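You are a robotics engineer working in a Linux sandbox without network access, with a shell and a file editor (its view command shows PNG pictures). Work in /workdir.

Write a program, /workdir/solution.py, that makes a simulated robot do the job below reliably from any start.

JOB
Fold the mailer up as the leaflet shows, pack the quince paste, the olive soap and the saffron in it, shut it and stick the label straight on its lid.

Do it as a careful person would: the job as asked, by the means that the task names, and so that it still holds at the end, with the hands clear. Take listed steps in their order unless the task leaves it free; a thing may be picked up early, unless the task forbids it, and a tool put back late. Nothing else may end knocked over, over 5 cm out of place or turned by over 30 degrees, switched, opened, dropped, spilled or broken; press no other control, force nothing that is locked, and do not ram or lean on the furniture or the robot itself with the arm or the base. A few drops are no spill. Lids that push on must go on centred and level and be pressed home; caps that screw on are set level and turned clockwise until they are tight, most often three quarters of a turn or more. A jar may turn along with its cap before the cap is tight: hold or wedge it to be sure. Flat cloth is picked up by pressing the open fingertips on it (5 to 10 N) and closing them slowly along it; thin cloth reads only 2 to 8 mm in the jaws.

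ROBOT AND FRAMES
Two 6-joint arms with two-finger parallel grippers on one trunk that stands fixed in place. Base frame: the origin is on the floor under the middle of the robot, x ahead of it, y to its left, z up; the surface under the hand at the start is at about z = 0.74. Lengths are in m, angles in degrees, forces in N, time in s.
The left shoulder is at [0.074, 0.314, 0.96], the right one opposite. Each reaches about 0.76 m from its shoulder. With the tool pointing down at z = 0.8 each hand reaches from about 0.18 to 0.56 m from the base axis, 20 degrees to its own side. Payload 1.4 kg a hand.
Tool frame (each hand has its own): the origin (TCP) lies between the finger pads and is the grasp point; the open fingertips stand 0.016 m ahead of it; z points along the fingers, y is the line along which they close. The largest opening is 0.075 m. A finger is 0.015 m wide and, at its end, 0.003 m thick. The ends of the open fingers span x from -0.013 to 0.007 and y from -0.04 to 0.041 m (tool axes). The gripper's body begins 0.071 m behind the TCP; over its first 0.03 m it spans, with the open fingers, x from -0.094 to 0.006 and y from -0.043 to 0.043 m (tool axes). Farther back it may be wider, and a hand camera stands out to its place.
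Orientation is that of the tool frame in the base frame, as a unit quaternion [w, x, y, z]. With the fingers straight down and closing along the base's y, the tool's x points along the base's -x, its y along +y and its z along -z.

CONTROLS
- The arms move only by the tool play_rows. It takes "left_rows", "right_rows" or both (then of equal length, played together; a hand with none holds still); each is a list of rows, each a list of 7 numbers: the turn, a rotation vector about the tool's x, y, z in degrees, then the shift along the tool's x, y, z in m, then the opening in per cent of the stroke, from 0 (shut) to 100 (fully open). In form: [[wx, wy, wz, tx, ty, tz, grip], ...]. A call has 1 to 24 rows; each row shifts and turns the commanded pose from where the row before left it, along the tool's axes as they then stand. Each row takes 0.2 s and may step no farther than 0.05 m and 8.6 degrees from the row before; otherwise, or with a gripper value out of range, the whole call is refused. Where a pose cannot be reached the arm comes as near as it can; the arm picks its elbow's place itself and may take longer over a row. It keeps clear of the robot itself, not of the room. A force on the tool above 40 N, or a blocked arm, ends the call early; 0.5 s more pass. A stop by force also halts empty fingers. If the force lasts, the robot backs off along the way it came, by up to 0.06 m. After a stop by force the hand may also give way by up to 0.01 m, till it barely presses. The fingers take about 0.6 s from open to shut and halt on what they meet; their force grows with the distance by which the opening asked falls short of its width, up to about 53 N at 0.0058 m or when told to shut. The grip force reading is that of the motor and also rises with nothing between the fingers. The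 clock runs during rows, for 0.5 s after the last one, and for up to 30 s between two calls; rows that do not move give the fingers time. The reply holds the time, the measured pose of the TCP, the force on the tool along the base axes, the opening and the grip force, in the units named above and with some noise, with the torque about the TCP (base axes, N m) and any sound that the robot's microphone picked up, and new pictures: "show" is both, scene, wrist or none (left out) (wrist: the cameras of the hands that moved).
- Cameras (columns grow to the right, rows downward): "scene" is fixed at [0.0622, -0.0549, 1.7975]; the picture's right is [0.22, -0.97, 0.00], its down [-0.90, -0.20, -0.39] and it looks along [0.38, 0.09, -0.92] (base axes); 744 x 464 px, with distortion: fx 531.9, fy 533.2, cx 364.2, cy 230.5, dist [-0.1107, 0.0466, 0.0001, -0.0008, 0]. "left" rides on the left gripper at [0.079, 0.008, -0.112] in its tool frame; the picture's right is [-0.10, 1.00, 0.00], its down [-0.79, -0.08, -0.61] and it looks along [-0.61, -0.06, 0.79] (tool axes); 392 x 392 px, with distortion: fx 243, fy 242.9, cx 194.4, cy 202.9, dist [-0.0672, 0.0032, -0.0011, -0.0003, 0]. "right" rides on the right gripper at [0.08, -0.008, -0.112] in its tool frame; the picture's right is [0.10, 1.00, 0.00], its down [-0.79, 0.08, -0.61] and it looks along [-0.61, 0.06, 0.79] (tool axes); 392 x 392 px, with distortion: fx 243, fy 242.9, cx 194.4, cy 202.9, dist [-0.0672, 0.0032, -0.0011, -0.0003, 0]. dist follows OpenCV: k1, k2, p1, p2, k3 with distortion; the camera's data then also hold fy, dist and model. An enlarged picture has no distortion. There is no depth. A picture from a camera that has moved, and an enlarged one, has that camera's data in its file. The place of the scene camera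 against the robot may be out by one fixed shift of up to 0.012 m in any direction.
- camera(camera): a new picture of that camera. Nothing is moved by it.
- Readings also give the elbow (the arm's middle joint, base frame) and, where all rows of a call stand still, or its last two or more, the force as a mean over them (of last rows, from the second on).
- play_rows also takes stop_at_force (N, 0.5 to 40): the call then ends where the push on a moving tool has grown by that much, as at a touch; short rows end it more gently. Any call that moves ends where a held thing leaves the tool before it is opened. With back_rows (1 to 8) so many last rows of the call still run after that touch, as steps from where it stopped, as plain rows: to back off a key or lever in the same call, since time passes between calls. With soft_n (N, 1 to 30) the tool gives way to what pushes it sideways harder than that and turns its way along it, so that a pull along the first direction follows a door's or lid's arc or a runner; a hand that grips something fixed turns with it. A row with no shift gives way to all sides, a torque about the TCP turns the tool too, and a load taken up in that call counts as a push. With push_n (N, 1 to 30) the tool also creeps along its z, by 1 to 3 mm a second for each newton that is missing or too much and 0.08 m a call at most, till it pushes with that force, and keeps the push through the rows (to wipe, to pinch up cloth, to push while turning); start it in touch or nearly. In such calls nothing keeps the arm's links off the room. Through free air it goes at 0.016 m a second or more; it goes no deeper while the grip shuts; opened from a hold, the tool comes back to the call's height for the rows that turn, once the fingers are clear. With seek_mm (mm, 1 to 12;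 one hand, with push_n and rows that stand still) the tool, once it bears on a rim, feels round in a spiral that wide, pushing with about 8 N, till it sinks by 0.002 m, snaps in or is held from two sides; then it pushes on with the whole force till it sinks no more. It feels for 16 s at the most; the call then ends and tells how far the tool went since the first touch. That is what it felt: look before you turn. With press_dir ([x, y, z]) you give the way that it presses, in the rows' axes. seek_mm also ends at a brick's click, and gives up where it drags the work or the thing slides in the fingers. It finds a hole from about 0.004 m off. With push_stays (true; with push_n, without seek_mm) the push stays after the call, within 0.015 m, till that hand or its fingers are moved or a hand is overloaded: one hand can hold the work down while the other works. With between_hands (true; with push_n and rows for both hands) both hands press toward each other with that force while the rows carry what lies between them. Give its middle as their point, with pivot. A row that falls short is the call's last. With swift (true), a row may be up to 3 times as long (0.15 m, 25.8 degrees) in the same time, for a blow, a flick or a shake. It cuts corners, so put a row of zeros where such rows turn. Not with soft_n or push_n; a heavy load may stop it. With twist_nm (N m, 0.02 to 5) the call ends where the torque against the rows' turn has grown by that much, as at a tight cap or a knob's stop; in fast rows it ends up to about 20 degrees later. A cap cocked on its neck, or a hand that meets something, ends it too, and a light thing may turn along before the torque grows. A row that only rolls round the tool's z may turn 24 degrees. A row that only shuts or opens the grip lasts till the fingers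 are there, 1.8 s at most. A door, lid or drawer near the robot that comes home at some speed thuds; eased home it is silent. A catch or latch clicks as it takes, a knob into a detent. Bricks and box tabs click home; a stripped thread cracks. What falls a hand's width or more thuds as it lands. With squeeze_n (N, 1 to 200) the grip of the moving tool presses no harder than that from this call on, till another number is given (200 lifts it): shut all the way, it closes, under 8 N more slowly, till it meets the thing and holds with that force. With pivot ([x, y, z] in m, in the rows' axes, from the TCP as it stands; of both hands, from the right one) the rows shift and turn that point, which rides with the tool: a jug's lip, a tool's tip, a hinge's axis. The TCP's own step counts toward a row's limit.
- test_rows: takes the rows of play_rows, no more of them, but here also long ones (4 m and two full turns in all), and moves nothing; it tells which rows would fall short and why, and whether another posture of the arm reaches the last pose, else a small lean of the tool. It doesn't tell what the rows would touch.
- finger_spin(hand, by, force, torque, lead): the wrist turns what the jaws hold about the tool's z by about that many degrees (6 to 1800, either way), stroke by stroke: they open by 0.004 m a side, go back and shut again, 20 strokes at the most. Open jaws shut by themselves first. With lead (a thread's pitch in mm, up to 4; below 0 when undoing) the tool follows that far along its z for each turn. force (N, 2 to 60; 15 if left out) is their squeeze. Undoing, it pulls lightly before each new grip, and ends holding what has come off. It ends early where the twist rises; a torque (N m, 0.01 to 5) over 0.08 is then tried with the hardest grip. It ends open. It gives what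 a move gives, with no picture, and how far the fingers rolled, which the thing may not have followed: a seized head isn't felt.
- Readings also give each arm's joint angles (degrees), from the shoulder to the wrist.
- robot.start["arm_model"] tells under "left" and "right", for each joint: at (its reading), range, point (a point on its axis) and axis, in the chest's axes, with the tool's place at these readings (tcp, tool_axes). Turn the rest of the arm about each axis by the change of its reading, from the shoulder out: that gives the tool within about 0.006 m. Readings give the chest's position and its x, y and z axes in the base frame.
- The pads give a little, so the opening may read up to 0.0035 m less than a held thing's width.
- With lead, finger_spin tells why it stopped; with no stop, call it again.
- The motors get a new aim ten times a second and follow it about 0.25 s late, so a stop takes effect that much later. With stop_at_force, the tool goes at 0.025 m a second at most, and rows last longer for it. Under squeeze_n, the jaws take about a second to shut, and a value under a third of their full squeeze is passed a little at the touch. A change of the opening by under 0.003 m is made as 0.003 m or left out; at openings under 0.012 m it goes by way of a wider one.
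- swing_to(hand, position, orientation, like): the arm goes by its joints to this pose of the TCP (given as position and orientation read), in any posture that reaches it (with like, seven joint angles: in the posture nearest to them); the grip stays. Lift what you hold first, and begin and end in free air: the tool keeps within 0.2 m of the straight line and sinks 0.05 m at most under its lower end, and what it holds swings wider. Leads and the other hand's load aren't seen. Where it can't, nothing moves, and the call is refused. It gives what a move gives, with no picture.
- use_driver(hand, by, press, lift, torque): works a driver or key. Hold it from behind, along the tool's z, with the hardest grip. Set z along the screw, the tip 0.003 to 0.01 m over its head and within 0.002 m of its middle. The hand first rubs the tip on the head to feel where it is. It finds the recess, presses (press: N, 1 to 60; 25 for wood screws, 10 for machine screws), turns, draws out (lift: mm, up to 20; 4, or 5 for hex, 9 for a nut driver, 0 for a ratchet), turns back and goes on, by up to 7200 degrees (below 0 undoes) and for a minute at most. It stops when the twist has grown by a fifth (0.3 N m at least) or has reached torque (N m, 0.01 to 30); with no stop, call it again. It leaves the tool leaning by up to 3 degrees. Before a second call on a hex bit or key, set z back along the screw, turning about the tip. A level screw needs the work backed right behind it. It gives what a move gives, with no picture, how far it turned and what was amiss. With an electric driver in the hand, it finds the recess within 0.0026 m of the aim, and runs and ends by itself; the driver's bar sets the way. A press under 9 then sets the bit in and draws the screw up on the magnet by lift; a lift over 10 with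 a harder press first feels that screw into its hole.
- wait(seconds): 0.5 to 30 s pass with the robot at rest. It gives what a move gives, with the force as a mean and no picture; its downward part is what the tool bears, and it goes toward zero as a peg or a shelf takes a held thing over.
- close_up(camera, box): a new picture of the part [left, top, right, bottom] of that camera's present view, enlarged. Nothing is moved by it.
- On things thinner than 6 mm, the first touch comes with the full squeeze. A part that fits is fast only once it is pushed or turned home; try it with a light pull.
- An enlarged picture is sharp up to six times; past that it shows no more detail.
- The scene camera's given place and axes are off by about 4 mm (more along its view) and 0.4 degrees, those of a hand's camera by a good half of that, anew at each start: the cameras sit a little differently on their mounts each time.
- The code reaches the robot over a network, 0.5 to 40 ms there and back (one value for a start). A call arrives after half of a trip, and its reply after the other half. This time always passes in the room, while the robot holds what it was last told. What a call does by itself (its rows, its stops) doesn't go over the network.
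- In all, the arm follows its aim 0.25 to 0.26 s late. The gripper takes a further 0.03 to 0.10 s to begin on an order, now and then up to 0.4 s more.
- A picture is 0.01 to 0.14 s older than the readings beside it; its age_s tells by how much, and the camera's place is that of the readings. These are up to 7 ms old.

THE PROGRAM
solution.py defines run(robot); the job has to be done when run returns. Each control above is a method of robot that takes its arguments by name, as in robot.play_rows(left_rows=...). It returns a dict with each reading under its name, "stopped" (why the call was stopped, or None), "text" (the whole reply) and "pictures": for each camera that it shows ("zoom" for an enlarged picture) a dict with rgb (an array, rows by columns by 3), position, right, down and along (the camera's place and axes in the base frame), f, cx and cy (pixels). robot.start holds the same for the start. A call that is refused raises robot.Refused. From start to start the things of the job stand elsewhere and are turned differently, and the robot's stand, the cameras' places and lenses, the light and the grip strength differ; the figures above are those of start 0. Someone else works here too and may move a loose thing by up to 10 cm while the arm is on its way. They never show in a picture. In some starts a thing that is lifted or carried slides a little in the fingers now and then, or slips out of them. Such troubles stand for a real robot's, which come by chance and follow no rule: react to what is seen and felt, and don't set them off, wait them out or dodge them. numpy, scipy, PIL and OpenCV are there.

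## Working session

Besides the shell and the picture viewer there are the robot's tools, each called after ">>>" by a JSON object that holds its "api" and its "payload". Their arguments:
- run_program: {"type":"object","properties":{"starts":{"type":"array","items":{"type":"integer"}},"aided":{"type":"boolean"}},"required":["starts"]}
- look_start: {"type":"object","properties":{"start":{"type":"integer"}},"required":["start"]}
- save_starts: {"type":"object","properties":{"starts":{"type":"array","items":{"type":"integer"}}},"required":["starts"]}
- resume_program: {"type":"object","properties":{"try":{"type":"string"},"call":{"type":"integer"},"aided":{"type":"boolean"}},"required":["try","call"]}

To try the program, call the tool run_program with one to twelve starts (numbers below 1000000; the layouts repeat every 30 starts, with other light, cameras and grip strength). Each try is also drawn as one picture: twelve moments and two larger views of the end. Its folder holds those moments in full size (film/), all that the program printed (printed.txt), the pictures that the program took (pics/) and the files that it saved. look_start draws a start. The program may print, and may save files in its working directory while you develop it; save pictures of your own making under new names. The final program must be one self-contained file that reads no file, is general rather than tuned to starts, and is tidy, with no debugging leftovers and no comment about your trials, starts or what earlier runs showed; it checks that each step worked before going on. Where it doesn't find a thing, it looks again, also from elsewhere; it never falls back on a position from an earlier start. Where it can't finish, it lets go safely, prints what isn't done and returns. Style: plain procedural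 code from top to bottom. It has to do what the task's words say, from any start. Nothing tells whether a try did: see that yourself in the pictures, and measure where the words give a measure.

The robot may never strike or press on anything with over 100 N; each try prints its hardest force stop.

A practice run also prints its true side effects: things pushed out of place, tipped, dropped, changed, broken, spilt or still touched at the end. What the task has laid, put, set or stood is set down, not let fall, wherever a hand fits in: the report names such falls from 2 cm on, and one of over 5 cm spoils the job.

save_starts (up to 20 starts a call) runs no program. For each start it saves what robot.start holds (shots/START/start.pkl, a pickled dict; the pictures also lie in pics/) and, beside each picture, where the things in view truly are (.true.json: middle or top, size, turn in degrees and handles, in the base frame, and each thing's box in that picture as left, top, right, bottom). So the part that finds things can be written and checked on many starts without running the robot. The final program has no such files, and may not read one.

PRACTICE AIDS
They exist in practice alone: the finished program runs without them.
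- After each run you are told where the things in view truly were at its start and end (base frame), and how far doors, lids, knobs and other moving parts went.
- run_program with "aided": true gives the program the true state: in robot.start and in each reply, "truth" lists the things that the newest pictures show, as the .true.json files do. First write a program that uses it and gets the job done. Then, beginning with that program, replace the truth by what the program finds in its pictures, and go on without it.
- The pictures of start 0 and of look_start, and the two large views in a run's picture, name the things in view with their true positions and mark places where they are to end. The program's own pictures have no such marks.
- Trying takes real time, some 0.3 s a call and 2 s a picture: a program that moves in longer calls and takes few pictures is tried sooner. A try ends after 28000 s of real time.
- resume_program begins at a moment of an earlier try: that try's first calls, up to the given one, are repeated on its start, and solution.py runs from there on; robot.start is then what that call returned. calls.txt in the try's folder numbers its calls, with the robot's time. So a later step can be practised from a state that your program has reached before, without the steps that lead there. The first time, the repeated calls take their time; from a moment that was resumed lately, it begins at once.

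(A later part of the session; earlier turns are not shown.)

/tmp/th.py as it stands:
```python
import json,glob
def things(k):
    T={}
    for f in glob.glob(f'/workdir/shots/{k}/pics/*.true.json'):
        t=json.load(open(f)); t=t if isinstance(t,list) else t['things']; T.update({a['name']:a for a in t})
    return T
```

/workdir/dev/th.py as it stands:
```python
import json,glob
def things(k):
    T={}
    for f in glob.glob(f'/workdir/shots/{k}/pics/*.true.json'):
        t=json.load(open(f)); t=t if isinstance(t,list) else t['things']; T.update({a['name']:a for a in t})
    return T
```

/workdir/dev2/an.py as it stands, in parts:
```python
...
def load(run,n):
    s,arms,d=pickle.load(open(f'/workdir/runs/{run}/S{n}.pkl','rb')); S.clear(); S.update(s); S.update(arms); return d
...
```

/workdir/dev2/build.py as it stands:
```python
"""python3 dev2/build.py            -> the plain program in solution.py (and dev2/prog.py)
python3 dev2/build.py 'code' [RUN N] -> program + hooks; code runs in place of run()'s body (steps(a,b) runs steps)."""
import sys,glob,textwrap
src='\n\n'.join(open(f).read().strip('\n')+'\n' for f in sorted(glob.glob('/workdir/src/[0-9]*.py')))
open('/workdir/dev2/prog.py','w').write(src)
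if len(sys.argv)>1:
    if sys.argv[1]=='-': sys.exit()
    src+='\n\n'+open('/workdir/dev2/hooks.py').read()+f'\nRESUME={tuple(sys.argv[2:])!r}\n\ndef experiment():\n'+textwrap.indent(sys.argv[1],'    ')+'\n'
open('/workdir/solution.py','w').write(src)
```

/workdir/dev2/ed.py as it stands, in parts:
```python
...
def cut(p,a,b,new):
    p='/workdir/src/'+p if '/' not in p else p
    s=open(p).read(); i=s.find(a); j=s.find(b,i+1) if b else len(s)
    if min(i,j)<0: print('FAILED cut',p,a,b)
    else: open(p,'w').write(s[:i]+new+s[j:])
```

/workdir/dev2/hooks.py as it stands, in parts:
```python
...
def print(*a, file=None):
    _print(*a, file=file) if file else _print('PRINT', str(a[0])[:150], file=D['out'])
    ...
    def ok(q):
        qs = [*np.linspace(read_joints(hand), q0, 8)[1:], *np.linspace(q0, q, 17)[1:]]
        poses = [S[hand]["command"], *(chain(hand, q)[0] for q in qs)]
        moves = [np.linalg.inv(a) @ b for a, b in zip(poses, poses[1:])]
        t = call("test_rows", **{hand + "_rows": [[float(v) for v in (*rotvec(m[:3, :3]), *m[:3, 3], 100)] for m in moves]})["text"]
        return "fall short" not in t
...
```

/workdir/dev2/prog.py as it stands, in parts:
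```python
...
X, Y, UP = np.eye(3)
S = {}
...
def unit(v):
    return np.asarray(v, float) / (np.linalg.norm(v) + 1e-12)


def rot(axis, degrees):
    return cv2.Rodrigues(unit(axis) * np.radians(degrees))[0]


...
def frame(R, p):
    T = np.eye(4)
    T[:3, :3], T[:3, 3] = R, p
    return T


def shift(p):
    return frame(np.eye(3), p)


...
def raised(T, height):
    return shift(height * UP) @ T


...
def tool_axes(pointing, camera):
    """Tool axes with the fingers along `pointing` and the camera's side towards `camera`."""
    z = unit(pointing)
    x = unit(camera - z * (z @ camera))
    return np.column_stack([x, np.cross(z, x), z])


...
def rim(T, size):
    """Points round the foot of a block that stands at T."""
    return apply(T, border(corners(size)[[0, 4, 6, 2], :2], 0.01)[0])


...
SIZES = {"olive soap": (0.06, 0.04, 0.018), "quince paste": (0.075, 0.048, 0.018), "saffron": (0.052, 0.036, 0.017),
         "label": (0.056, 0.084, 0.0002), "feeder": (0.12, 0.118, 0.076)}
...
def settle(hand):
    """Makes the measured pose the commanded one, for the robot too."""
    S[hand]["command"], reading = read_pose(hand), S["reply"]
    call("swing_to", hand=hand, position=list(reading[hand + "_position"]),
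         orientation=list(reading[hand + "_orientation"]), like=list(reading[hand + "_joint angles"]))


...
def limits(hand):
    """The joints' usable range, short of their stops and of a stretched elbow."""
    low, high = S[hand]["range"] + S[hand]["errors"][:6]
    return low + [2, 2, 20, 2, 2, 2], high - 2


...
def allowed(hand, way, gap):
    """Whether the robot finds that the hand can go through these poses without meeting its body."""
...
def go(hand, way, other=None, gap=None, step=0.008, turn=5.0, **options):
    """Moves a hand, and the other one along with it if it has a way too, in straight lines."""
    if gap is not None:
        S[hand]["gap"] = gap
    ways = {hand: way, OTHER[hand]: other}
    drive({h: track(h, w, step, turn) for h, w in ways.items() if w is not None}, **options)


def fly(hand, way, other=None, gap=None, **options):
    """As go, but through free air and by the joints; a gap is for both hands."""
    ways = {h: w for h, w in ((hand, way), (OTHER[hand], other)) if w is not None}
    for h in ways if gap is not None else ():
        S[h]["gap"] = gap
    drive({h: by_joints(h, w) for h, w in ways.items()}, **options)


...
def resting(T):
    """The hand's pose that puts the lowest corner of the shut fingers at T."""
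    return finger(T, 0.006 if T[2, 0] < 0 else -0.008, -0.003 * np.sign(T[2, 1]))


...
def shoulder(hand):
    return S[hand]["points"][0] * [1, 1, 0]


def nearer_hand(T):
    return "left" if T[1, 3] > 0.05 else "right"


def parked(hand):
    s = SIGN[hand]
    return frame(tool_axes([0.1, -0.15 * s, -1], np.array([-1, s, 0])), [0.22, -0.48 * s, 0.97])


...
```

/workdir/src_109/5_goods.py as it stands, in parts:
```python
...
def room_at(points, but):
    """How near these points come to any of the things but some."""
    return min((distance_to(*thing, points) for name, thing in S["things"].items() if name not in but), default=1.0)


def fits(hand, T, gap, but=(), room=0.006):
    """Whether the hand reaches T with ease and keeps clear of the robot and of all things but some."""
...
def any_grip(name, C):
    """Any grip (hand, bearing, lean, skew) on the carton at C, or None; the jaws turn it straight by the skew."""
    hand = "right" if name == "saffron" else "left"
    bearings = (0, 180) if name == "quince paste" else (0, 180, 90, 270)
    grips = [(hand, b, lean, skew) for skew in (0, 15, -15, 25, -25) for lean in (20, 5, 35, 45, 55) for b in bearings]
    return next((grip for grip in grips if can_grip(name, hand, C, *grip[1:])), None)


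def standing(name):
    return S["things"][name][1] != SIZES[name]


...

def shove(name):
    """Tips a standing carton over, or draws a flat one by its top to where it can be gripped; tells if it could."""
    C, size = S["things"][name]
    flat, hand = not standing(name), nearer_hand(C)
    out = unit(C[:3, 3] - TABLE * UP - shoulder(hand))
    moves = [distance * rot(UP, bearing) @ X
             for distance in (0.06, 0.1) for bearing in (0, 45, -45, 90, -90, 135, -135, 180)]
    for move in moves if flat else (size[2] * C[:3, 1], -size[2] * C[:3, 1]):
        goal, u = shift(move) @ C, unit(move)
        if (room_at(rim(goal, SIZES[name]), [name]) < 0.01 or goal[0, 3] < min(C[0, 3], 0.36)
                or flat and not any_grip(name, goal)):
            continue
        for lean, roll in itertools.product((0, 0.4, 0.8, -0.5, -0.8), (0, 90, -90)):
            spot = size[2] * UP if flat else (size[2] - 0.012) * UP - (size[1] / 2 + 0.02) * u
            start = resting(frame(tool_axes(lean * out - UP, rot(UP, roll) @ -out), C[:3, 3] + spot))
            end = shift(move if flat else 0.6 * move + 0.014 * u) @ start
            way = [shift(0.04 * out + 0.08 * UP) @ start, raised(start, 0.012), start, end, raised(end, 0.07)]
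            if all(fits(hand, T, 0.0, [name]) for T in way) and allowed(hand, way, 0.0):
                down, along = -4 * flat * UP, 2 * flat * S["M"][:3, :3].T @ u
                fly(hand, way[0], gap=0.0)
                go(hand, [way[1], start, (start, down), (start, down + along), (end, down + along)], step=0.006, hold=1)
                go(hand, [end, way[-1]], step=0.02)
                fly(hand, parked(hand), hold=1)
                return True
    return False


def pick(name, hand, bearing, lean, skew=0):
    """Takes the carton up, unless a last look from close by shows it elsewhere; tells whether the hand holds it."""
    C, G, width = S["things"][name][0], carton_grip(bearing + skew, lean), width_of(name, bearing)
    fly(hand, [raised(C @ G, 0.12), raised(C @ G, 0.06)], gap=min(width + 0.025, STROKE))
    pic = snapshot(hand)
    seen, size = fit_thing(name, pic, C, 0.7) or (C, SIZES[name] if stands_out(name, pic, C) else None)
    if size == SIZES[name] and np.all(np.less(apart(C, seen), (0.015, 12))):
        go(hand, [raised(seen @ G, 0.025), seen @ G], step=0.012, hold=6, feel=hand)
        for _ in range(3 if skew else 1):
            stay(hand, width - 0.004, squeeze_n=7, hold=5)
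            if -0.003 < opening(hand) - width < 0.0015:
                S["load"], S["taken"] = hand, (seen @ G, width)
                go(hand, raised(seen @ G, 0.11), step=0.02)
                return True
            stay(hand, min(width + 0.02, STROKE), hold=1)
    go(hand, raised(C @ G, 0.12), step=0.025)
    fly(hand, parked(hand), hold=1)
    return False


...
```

```bash
cd /workdir; cat dev2/ed.py; python3 - <<'EOF'
s=open('/workdir/src/5_goods.py').read()
a=s.index('def shove(name):'); b=s.index('def pick(name')
new='''def strokes(name):
    """Ways to tip a standing carton over, or to slide a flat one to where it can be gripped: by a side, else by its top.

    Each is where the fingertip starts, how far it moves and how hard it presses down.
    """
    C, size = S["things"][name]
    sides = [(s * C[:3, k], size[k] / 2 + 0.02) for k in (1, 0) for s in (1, -1)]
    if standing(name):
        ways = [(size[2] * u, (size[2] - 0.012) * UP - off * u, (0.6 * size[2] + 0.014) * u, 0) for u, off in sides[:2]]
    else:
        ways = [(far * u, 0.007 * UP - off * u, (far + 0.014) * u, 0) for far in (0.06, 0.1) for u, off in sides]
        moves = [far * rot(UP, bearing) @ X for far in (0.06, 0.1) for bearing in (0, 45, -45, 90, -90, 135, -135, 180)]
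        ways += [(move, (size[2] - 0.003) * UP, move, 4) for move in moves]
    for travel, spot, move, force in ways:
        goal = shift(travel) @ C
        if (room_at(rim(goal, SIZES[name]), [name]) > 0.01 and goal[0, 3] > min(C[0, 3], 0.36)
                and (standing(name) or any_grip(name, goal))):
            yield C[:3, 3] + spot, move, force


def shove(name):
    """Moves a carton that can't be gripped with the first stroke that the hand can make; tells if there is one."""
    hand = nearer_hand(S["things"][name][0])
    for spot, move, force in strokes(name):
        out = unit(spot * [1, 1, 0] - shoulder(hand))
        for lean, roll in itertools.product((0, 0.4, -0.4, 0.8, -0.8), (0, 90, -90)):
            start = resting(frame(tool_axes(lean * out - UP, rot(UP, roll) @ -out), spot))
            end = shift(move) @ start
            way = [shift(0.04 * out + 0.08 * UP) @ start, raised(start, 0.025), start, end, raised(end, 0.07)]
            if all(fits(hand, T, 0.0, [name]) for T in way) and allowed(hand, way, 0.0):
                push = force * (0.5 * S["M"][:3, :3].T @ unit(move) - UP)
                fly(hand, way[0], gap=0.0)
                go(hand, [way[1], start, (start, -force * UP), (start, push), (end, push)], step=0.006, hold=1)
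                go(hand, [end, way[-1]], step=0.02)
                fly(hand, parked(hand), hold=1)
                return True
    return False


'''
open('/workdir/src/5_goods.py','w').write(s[:a]+new+s[b:])
EOF
awk 'length>120' src/*.py; python3 dev2/build.py 'D["fine"]=3
shove("quince paste"); find("quince paste"); say(any_grip("quince paste",S["things"]["quince paste"][0]))' 110_start205 79
```

```text
def edit(p,*pairs):
    p='/workdir/src/'+p if '/' not in p else p
    s=open(p).read()
    for a,b in pairs:
        if s.count(a)!=1: print('FAILED',p,s.count(a),repr(a[:70]))
        else: s=s.replace(a,b)
    open(p,'w').write(s)
def cut(p,a,b,new):
    p='/workdir/src/'+p if '/' not in p else p
    s=open(p).read(); i=s.find(a); j=s.find(b,i+1) if b else len(s)
    if min(i,j)<0: print('FAILED cut',p,a,b)
    else: open(p,'w').write(s[:i]+new+s[j:])
    """Ways to tip a standing carton over, or to slide a flat one to where it can be gripped: by a side, else by its top.
```

>>> {"api": "resume_program", "payload": {"try": "110_start205", "call": 79, "aided": true}}

```text
start 205: the program ran to its end; ended at 97 s after 57 calls; force stops 0; side effects: none; picture: runs/111_start205/film.png
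truly, at the start (base frame, m): mailer middle [0.35, 0.046, 0.741], turned -58.0 degrees; quince paste middle [0.22, 0.32, 0.749], turned -96.0 degrees; mailer inside top [0.353, 0.049, 0.743], turned -58.0 degrees; olive soap middle [0.446, 0.321, 0.749], turned 20.0 degrees; saffron middle [0.386, -0.241, 0.748], turned 13.0 degrees; label middle [0.53, -0.228, 0.815], turned -73.0 degrees; mailer right front ear middle [0.338, -0.095, 0.741], turned to -0.0 degrees (shut 90.0, open 0.0); mailer right outer wall middle [0.416, -0.061, 0.741], turned to -0.0 degrees (shut 90.0, open 0.0); mailer front wall middle [0.277, 0.001, 0.741], turned to 0.0 degrees (shut 90.0, open 0.0); mailer right wall top middle [0.435, -0.091, 0.741], turned to 0.0 degrees (shut 90.0, open 0.0); mailer right inner wall middle [0.454, -0.121, 0.741], turned to 0.0 degrees (shut 90.0, open 0.0); mailer right back ear middle [0.482, -0.005, 0.741], turned to 0.0 degrees (shut 90.0, open 0.0); mailer left wall top middle [0.265, 0.184, 0.741], turned to 0.0 degrees (shut 90.0, open 0.0); mailer left outer wall middle [0.283, 0.154, 0.741], turned to -0.0 degrees (shut 90.0, open 0.0); mailer left inner wall middle [0.246, 0.214, 0.741], turned to 0.0 degrees (shut 90.0, open 0.0); mailer left back ear middle [0.362, 0.188, 0.741], turned to 0.0 degrees (shut 90.0, open 0.0)
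truly, at the end (base frame, m): mailer middle [0.35, 0.046, 0.741], turned -58.0 degrees; quince paste middle [0.226, 0.411, 0.749], turned -94.0 degrees; mailer inside top [0.353, 0.049, 0.743], turned -58.0 degrees; olive soap middle [0.388, 0.479, 0.749], turned 29.0 degrees; saffron middle [0.386, -0.241, 0.748], turned 13.0 degrees; label middle [0.53, -0.228, 0.815], turned -73.0 degrees; mailer left inner wall middle [0.246, 0.214, 0.741], turned to 0.0 degrees (shut 90.0, open 0.0); mailer left wall top middle [0.265, 0.184, 0.741], turned to 0.0 degrees (shut 90.0, open 0.0); mailer left back ear middle [0.362, 0.188, 0.741], turned to 0.0 degrees (shut 90.0, open 0.0); mailer left outer wall middle [0.283, 0.154, 0.741], turned to -0.0 degrees (shut 90.0, open 0.0); mailer left lid wing middle [0.44, 0.227, 0.741], turned to 0.0 degrees (shut 90.0, open 0.0); mailer left front ear middle [0.218, 0.098, 0.741], turned to -0.0 degrees (shut 90.0, open 0.0)
truly, parts that move: mailer right front ear turns from 90 (shut) to 0 (open) degrees: -0 at the start, -0 to -0 on the way, -0 at the end; mailer right outer wall turns from 90 (shut) to 0 (open) degrees: -0 at the start, -0 to -0 on the way, -0 at the end; mailer front wall turns from 90 (shut) to 0 (open) degrees: 0 at the start, 0 to 0 on the way, 0 at the end; mailer right wall top turns from 90 (shut) to 0 (open) degrees: 0 at the start, 0 to 0 on the way, 0 at the end; mailer right inner wall turns from 90 (shut) to 0 (open) degrees: 0 at the start, 0 to 0 on the way, 0 at the end; mailer right back ear turns from 90 (shut) to 0 (open) degrees: 0 at the start, 0 to 0 on the way, 0 at the end; mailer left wall top turns from 90 (shut) to 0 (open) degrees: 0 at the start, 0 to 0 on the way, 0 at the end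; mailer left outer wall turns from 90 (shut) to 0 (open) degrees: -0 at the start, -0 to -0 on the way, -0 at the end
```

```bash
cd /workdir; cut -c1-200 runs/111_start205/log.txt; cat > /tmp/t.py <<'EOF'
import pickle,sys,numpy as np,itertools,glob
sys.path.insert(0,'/workdir/dev2')
import prog as P
from prog import *
np.set_printoptions(precision=3,suppress=True)
for f in sys.argv[1:]:
  s,arms,d=pickle.load(open(f,'rb')); P.S.update(s); P.S.update(arms)
  P.allowed=lambda *a:True
  name='quince paste'; hand='left'
  print(f,limits(hand),S[hand]['errors'][6:9])
  for spot,move,force in strokes(name):
    out = unit(spot * [1, 1, 0] - shoulder(hand)); ok=[]
    for lean, roll in itertools.product((0, 0.2,-0.2, 0.4, -0.4, 0.8, -0.8), (0, 90, -90)):
        start = resting(frame(tool_axes(lean * out - UP, rot(UP, roll) @ -out), spot))
        end = shift(move) @ start
        way = [shift(0.04 * out + 0.08 * UP) @ start, raised(start, 0.025), start, end, raised(end, 0.07)]
        if all(fits(hand, T, 0.0, [name]) for T in way): ok.append((lean,roll))
    print(spot,move,force,ok)
EOF
python3 /tmp/t.py runs/110_start205/S79.pkl runs/102_start55/S91.pkl
```

```text
  ?? 81 ['experiment:2340', 'wrapper:2238', 'shove:1231'] left hand would fall short: row 11 (row 11: the arm would meet the robot's body; short by 0.015 m and 0.0 degrees; another posture of the arm 
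  ?? 82 ['experiment:2340', 'wrapper:2238', 'shove:1231'] left hand would fall short: row 14 (row 14: the arm would meet the robot's body; short by 0.015 m and 0.0 degrees; another posture of the arm 
  ?? 83 ['experiment:2340', 'wrapper:2238', 'shove:1231'] left hand would fall short: row 11 (row 11: the arm would meet the robot's body; short by 0.027 m and 0.0 degrees; another posture of the arm 
  ?? 85 ['experiment:2340', 'wrapper:2238', 'shove:1231'] left hand would fall short: row 11 (row 11: the arm would meet the robot's body; short by 0.015 m and 0.0 degrees; another posture of the arm 
  ?? 86 ['experiment:2340', 'wrapper:2238', 'shove:1231'] left hand would fall short: row 14 (row 14: the arm would meet the robot's body; short by 0.015 m and 0.0 degrees; another posture of the arm 
  ?? 87 ['experiment:2340', 'wrapper:2238', 'shove:1231'] left hand would fall short: row 11 (row 11: the arm would meet the robot's body; short by 0.048 m and 0.0 degrees; another posture of the arm 
  ?? 89 ['experiment:2340', 'wrapper:2238', 'shove:1231'] left hand would fall short: row 8 (row 8: the arm would meet the robot's body; short by 0.021 m and 0.0 degrees; another posture of the arm re
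.shove(quince paste) @79-134 97s True (218,422,-93.5) in box[-375.2,88.3,-36.0] z0.749 t0
.find(quince paste) @134-136 97s (218,419,86.2) off[2.6,0.5,179.7]
None
== end @136 97s real 30s cpu 2s M(345,58,-57.5) t0 mine[-0.0,-0.0,0.0] 
runs/110_start205/S79.pkl (array([-146.722,  -87.369,   21.849,  -86.252,    5.109, -116.453]), array([170.278, 114.631, 172.849,  85.748, 177.109, 115.547])) [-0.009  0.002 -0.004]
[0.169 0.334 0.747] [ 0.074 -0.007 -0.   ] 0 [(-0.8, 0), (-0.8, 90), (-0.8, -90)]
[0.169 0.334 0.747] [ 0.113 -0.011 -0.   ] 0 [(-0.8, 0), (-0.8, 90), (-0.8, -90)]
[0.208 0.272 0.747] [0.011 0.113 0.   ] 0 [(0, 90), (-0.2, 90), (-0.2, -90), (-0.4, 90), (-0.4, -90), (-0.8, 0), (-0.8, 90), (-0.8, -90)]
[0.213 0.329 0.755] [0.06 0.   0.  ] 4 [(0, 90), (0, -90), (-0.2, 90), (-0.2, -90), (-0.4, 90), (-0.4, -90), (-0.8, 0), (-0.8, 90), (-0.8, -90)]
[0.213 0.329 0.755] [0.042 0.042 0.   ] 4 [(0, 90), (0, -90), (-0.2, 90), (-0.2, -90), (-0.4, 90), (-0.4, -90), (-0.8, 0), (-0.8, 90), (-0.8, -90)]
[0.213 0.329 0.755] [ 0.042 -0.042  0.   ] 4 [(0, 90), (0, -90), (-0.2, 90), (-0.2, -90), (-0.4, 90), (-0.4, -90), (-0.8, 0), (-0.8, 90), (-0.8, -90)]
[0.213 0.329 0.755] [0.1 0.  0. ] 4 [(0, 90), (0, -90), (-0.2, 90), (-0.2, -90), (-0.4, 90), (-0.4, -90)]
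[0.213 0.329 0.755] [0.071 0.071 0.   ] 4 [(0, 90), (0, -90), (-0.2, 90), (-0.2, -90), (-0.4, 90), (-0.4, -90)]
[0.213 0.329 0.755] [ 0.071 -0.071  0.   ] 4 [(0, 90), (0, -90), (-0.2, 90), (-0.2, -90), (-0.4, 90), (-0.4, -90), (-0.8, 0), (-0.8, 90), (-0.8, -90)]
runs/102_start55/S91.pkl (array([-146.018,  -87.482,   22.355,  -86.577,    5.044, -116.378]), array([170.982, 114.518, 173.355,  85.423, 177.044, 115.622])) [-0.004 -0.01  -0.002]
[0.171 0.316 0.747] [ 0.074 -0.008 -0.   ] 0 [(-0.4, -90), (-0.8, 90), (-0.8, -90)]
[0.171 0.316 0.747] [ 0.113 -0.012 -0.   ] 0 [(-0.4, -90), (-0.8, 90), (-0.8, -90)]
[0.215 0.312 0.755] [0.06 0.   0.  ] 4 [(0, 90), (0, -90), (-0.2, 90), (-0.2, -90), (-0.4, 90), (-0.4, -90), (-0.8, 0), (-0.8, 90), (-0.8, -90)]
[0.215 0.312 0.755] [0.042 0.042 0.   ] 4 [(0, 90), (0, -90), (-0.2, 90), (-0.2, -90), (-0.4, 90), (-0.4, -90), (-0.8, 0), (-0.8, 90), (-0.8, -90)]
[0.215 0.312 0.755] [ 0.042 -0.042  0.   ] 4 [(0, 90), (0, -90), (-0.2, 90), (-0.2, -90), (-0.4, 90), (-0.4, -90), (-0.8, 0), (-0.8, 90), (-0.8, -90)]
[0.215 0.312 0.755] [0.1 0.  0. ] 4 [(0, 90), (0, -90), (-0.2, 90), (-0.2, -90), (-0.4, 90), (-0.4, -90)]
[0.215 0.312 0.755] [0.071 0.071 0.   ] 4 [(0, 90), (0, -90), (-0.2, 90), (-0.2, -90), (-0.4, 90), (-0.4, -90), (-0.8, 0), (-0.8, 90), (-0.8, -90)]
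[0.215 0.312 0.755] [ 0.071 -0.071  0.   ] 4 [(0, 90), (0, -90), (-0.2, 90), (-0.2, -90), (-0.4, 90), (-0.4, -90), (-0.8, 0), (-0.8, 90), (-0.8, -90)]
```

```bash
cd /workdir; cat > /tmp/e.py <<'EOF'
import sys; sys.path.insert(0,'/workdir/dev2')
from ed import *
cut('5_goods.py','def strokes(name):','def pick(name','''def strokes(name):
    """Where a fingertip may start and how far it moves to tip a standing carton over, or to draw a flat one away."""
    C, size = S["things"][name]
    if standing(name):
        ways = [(size[2] * u, (size[2] - 0.012) * UP - (size[1] / 2 + 0.02) * u, (0.6 * size[2] + 0.014) * u)
                for u in (C[:3, 1], -C[:3, 1])]
    else:
        moves = [far * rot(UP, bearing) @ X for far in (0.06, 0.1) for bearing in (0, 45, -45, 90, -90, 135, -135, 180)]
        ways = [(move, size[2] * UP, move) for move in moves]
    for travel, spot, move in ways:
        goal = shift(travel) @ C
        if (room_at(rim(goal, SIZES[name]), [name]) > 0.01 and goal[0, 3] > min(C[0, 3], 0.36)
                and (standing(name) or any_grip(name, goal))):
            yield C[:3, 3] + spot, move


def shove(name):
    """Tips a standing carton over, or draws a flat one by its top to where it can be gripped; tells if it could."""
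    hand = nearer_hand(S["things"][name][0])
    for (spot, move), lean, roll in itertools.product(strokes(name), (0, 0.4, 0.8, -0.5, -0.8), (0, 90, -90)):
        out = unit(spot * [1, 1, 0] - shoulder(hand))
        start = resting(frame(tool_axes(lean * out - UP, rot(UP, roll) @ -out), spot))
        end = shift(move) @ start
        way = [shift(0.04 * out + 0.08 * UP) @ start, raised(start, 0.012), start, end, raised(end, 0.07)]
        if all(fits(hand, T, 0.0, [name]) for T in way) and allowed(hand, way, 0.0):
            pressing = {} if standing(name) else dict(push_n=PUSH, press_dir=[float(v) for v in -start[2, :3]])
            fly(hand, way[0], gap=0.0)
            go(hand, way[1:3], step=0.006, hold=1)
            go(hand, [start] * 6 + [end], step=0.006, hold=2, **pressing)
            go(hand, way[-1], step=0.02)
            settle(hand)
            fly(hand, parked(hand), hold=1)
            return True
    return False


''')
EOF
python3 /tmp/e.py; python3 dev2/build.py 'globals()["PUSH"]=3
shove("quince paste"); find("quince paste"); say(any_grip("quince paste",S["things"]["quince paste"][0]))' 110_start205 79
```

```text
(no output)
```

>>> {"api": "resume_program", "payload": {"try": "110_start205", "call": 79, "aided": true}}

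```text
start 205: the program ran to its end; ended at 91 s after 22 calls; force stops 0; side effects: none; picture: runs/112_start205/film.png
truly, at the start (base frame, m): mailer middle [0.35, 0.046, 0.741], turned -58.0 degrees; quince paste middle [0.22, 0.32, 0.749], turned -96.0 degrees; mailer inside top [0.353, 0.049, 0.743], turned -58.0 degrees; olive soap middle [0.446, 0.321, 0.749], turned 20.0 degrees; saffron middle [0.386, -0.241, 0.748], turned 13.0 degrees; label middle [0.53, -0.228, 0.815], turned -73.0 degrees; mailer right front ear middle [0.338, -0.095, 0.741], turned to -0.0 degrees (shut 90.0, open 0.0); mailer right outer wall middle [0.416, -0.061, 0.741], turned to -0.0 degrees (shut 90.0, open 0.0); mailer front wall middle [0.277, 0.001, 0.741], turned to 0.0 degrees (shut 90.0, open 0.0); mailer right wall top middle [0.435, -0.091, 0.741], turned to 0.0 degrees (shut 90.0, open 0.0); mailer right inner wall middle [0.454, -0.121, 0.741], turned to 0.0 degrees (shut 90.0, open 0.0); mailer right back ear middle [0.482, -0.005, 0.741], turned to 0.0 degrees (shut 90.0, open 0.0); mailer left wall top middle [0.265, 0.184, 0.741], turned to 0.0 degrees (shut 90.0, open 0.0); mailer left outer wall middle [0.283, 0.154, 0.741], turned to -0.0 degrees (shut 90.0, open 0.0); mailer left inner wall middle [0.246, 0.214, 0.741], turned to 0.0 degrees (shut 90.0, open 0.0); mailer left back ear middle [0.362, 0.188, 0.741], turned to 0.0 degrees (shut 90.0, open 0.0)
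truly, at the end (base frame, m): mailer middle [0.35, 0.046, 0.741], turned -58.0 degrees; quince paste middle [0.264, 0.32, 0.749], turned -96.0 degrees; mailer inside top [0.353, 0.049, 0.743], turned -58.0 degrees; olive soap middle [0.388, 0.479, 0.749], turned 29.0 degrees; saffron middle [0.386, -0.241, 0.748], turned 13.0 degrees; label middle [0.53, -0.228, 0.815], turned -73.0 degrees; mailer left inner wall middle [0.246, 0.214, 0.741], turned to 0.0 degrees (shut 90.0, open 0.0); mailer left wall top middle [0.265, 0.184, 0.741], turned to 0.0 degrees (shut 90.0, open 0.0); mailer left back ear middle [0.362, 0.188, 0.741], turned to 0.0 degrees (shut 90.0, open 0.0); mailer left lid wing middle [0.44, 0.227, 0.741], turned to 0.0 degrees (shut 90.0, open 0.0); mailer left outer wall middle [0.283, 0.154, 0.741], turned to -0.0 degrees (shut 90.0, open 0.0); mailer left front ear middle [0.218, 0.098, 0.741], turned to -0.0 degrees (shut 90.0, open 0.0)
truly, parts that move: mailer right front ear turns from 90 (shut) to 0 (open) degrees: -0 at the start, -0 to -0 on the way, -0 at the end; mailer right outer wall turns from 90 (shut) to 0 (open) degrees: -0 at the start, -0 to -0 on the way, -0 at the end; mailer front wall turns from 90 (shut) to 0 (open) degrees: 0 at the start, 0 to 0 on the way, 0 at the end; mailer right wall top turns from 90 (shut) to 0 (open) degrees: 0 at the start, 0 to 0 on the way, 0 at the end; mailer right inner wall turns from 90 (shut) to 0 (open) degrees: 0 at the start, 0 to 0 on the way, 0 at the end; mailer right back ear turns from 90 (shut) to 0 (open) degrees: 0 at the start, 0 to 0 on the way, 0 at the end; mailer left wall top turns from 90 (shut) to 0 (open) degrees: 0 at the start, 0 to 0 on the way, 0 at the end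; mailer left outer wall turns from 90 (shut) to 0 (open) degrees: -0 at the start, -0 to -0 on the way, -0 at the end
```

```bash
cd /workdir; cut -c1-200 runs/112_start205/log.txt; grep shove runs/112_start205/calls_log.txt | cut -d'|' -f1,2 | cut -c1-120
```

```text
  ?? 86 ['experiment:2337', 'wrapper:2235', 'shove:1226'] left hand would fall short: row 14 (row 14: the arm would meet the robot's body; short by 0.012 m and 0.0 degrees; another posture of the arm 
.shove(quince paste) @79-98 91s True (257,331,-95.5) in box[-277.9,72.3,-38.0] z0.749 t0
.find(quince paste) @98-100 91s (257,330,84.0) off[1.7,0.4,179.5]
('left', 0, 20, 0)
== end @101 91s real 20s cpu 2s M(345,58,-57.5) t0 mine[-0.0,-0.0,0.0] 
89 76s shove:1228 |l p[-292,75,100] e[1,1,3] F[1,2,0] g0 
91 80s shove:1229 |l p[-307,36,16] e[0,-2,-1] F[-1,0,1] g0 
93 84s shove:1230 |l p[-283,75,14] e[-8,-13,-3] F[-2,-4,4] g0 
95 86s shove:1231 |l p[-274,89,85] e[1,1,-2] F[-1,-2,-2] g0 
98 91s shove:1233 |l p[-422,120,231] e[1,-1,3] F[1,0,-1] g0 
```

```bash
cd /workdir; sed -i 's/push_n=PUSH/push_n=3/' src/5_goods.py; python3 - <<'EOF'
import glob,os
from PIL import Image, ImageDraw
r='/workdir/runs/109_start200/pics/'
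pics=sorted(glob.glob(r+'*.png'),key=lambda p:int(os.path.basename(p).split('_')[0]))[-9:]
W,H=426,266
sheet=Image.new('RGB',(W*3,H*3))
for k,p in enumerate(pics):
    im=Image.open(p).convert('RGB'); im.thumbnail((W,H))
    ImageDraw.Draw(im).text((3,3),os.path.basename(p),fill=(0,0,255))
    sheet.paste(im,(k%3*W,k//3*H))
sheet.save('/tmp/s.png')
EOF
```

```text
(no output)
```

View /tmp/s.png

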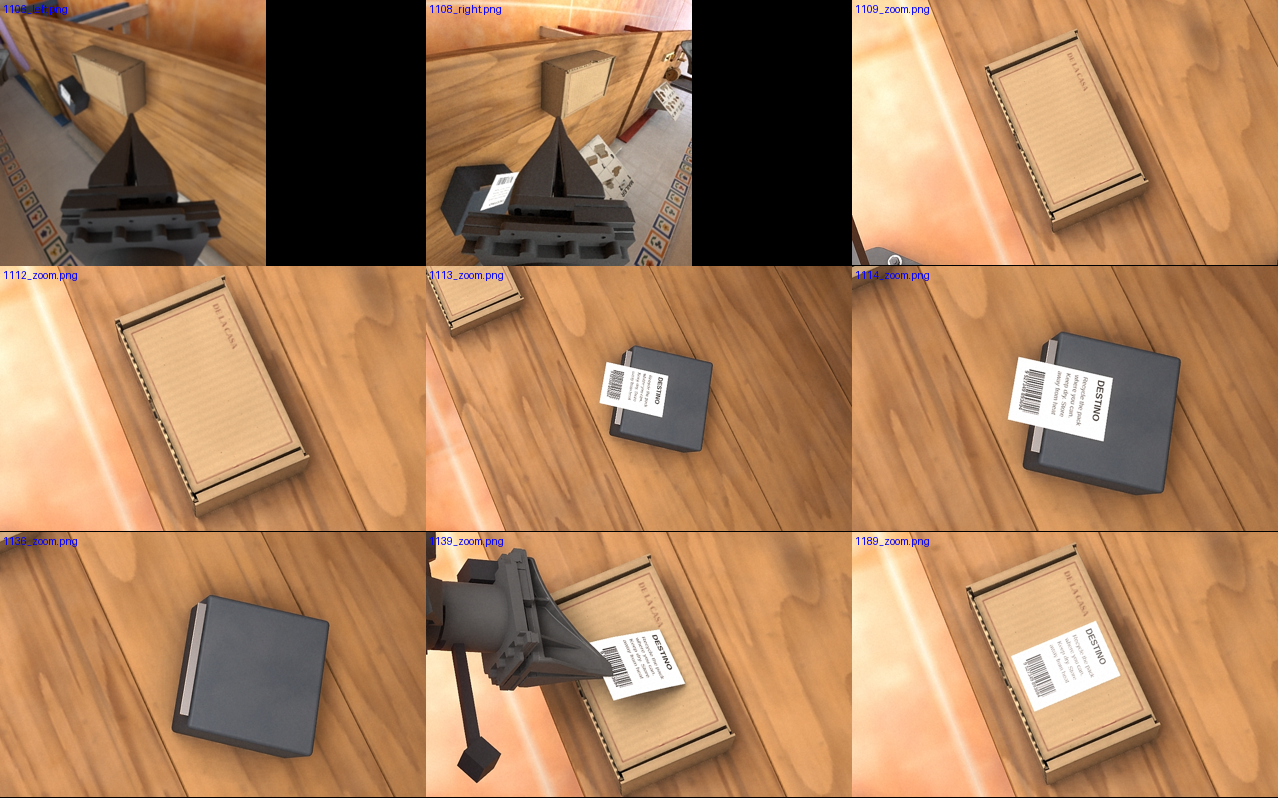

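```bash
cd /workdir; awk 'length>120' src/*.py; python3 dev2/build.py -; python3 /tmp/unused.py; timeout 500 python3 dev2/fake.py "[25]" 1 3 3.5 2>&1 | tail -5; python3 dev2/build.py 'steps(0,13,cheat=False)'
```

```text
unused run
undefined set()
25  63 94 calls 43 views [3, 3, 3, 3] drags 2 [('olive soap', ('left', 0, 20), [0.38, 0.49]), ('shove', 'quince paste', True), ('quince paste', ('left', 0, 20), [0.48, 0.49])] cpu 3
```

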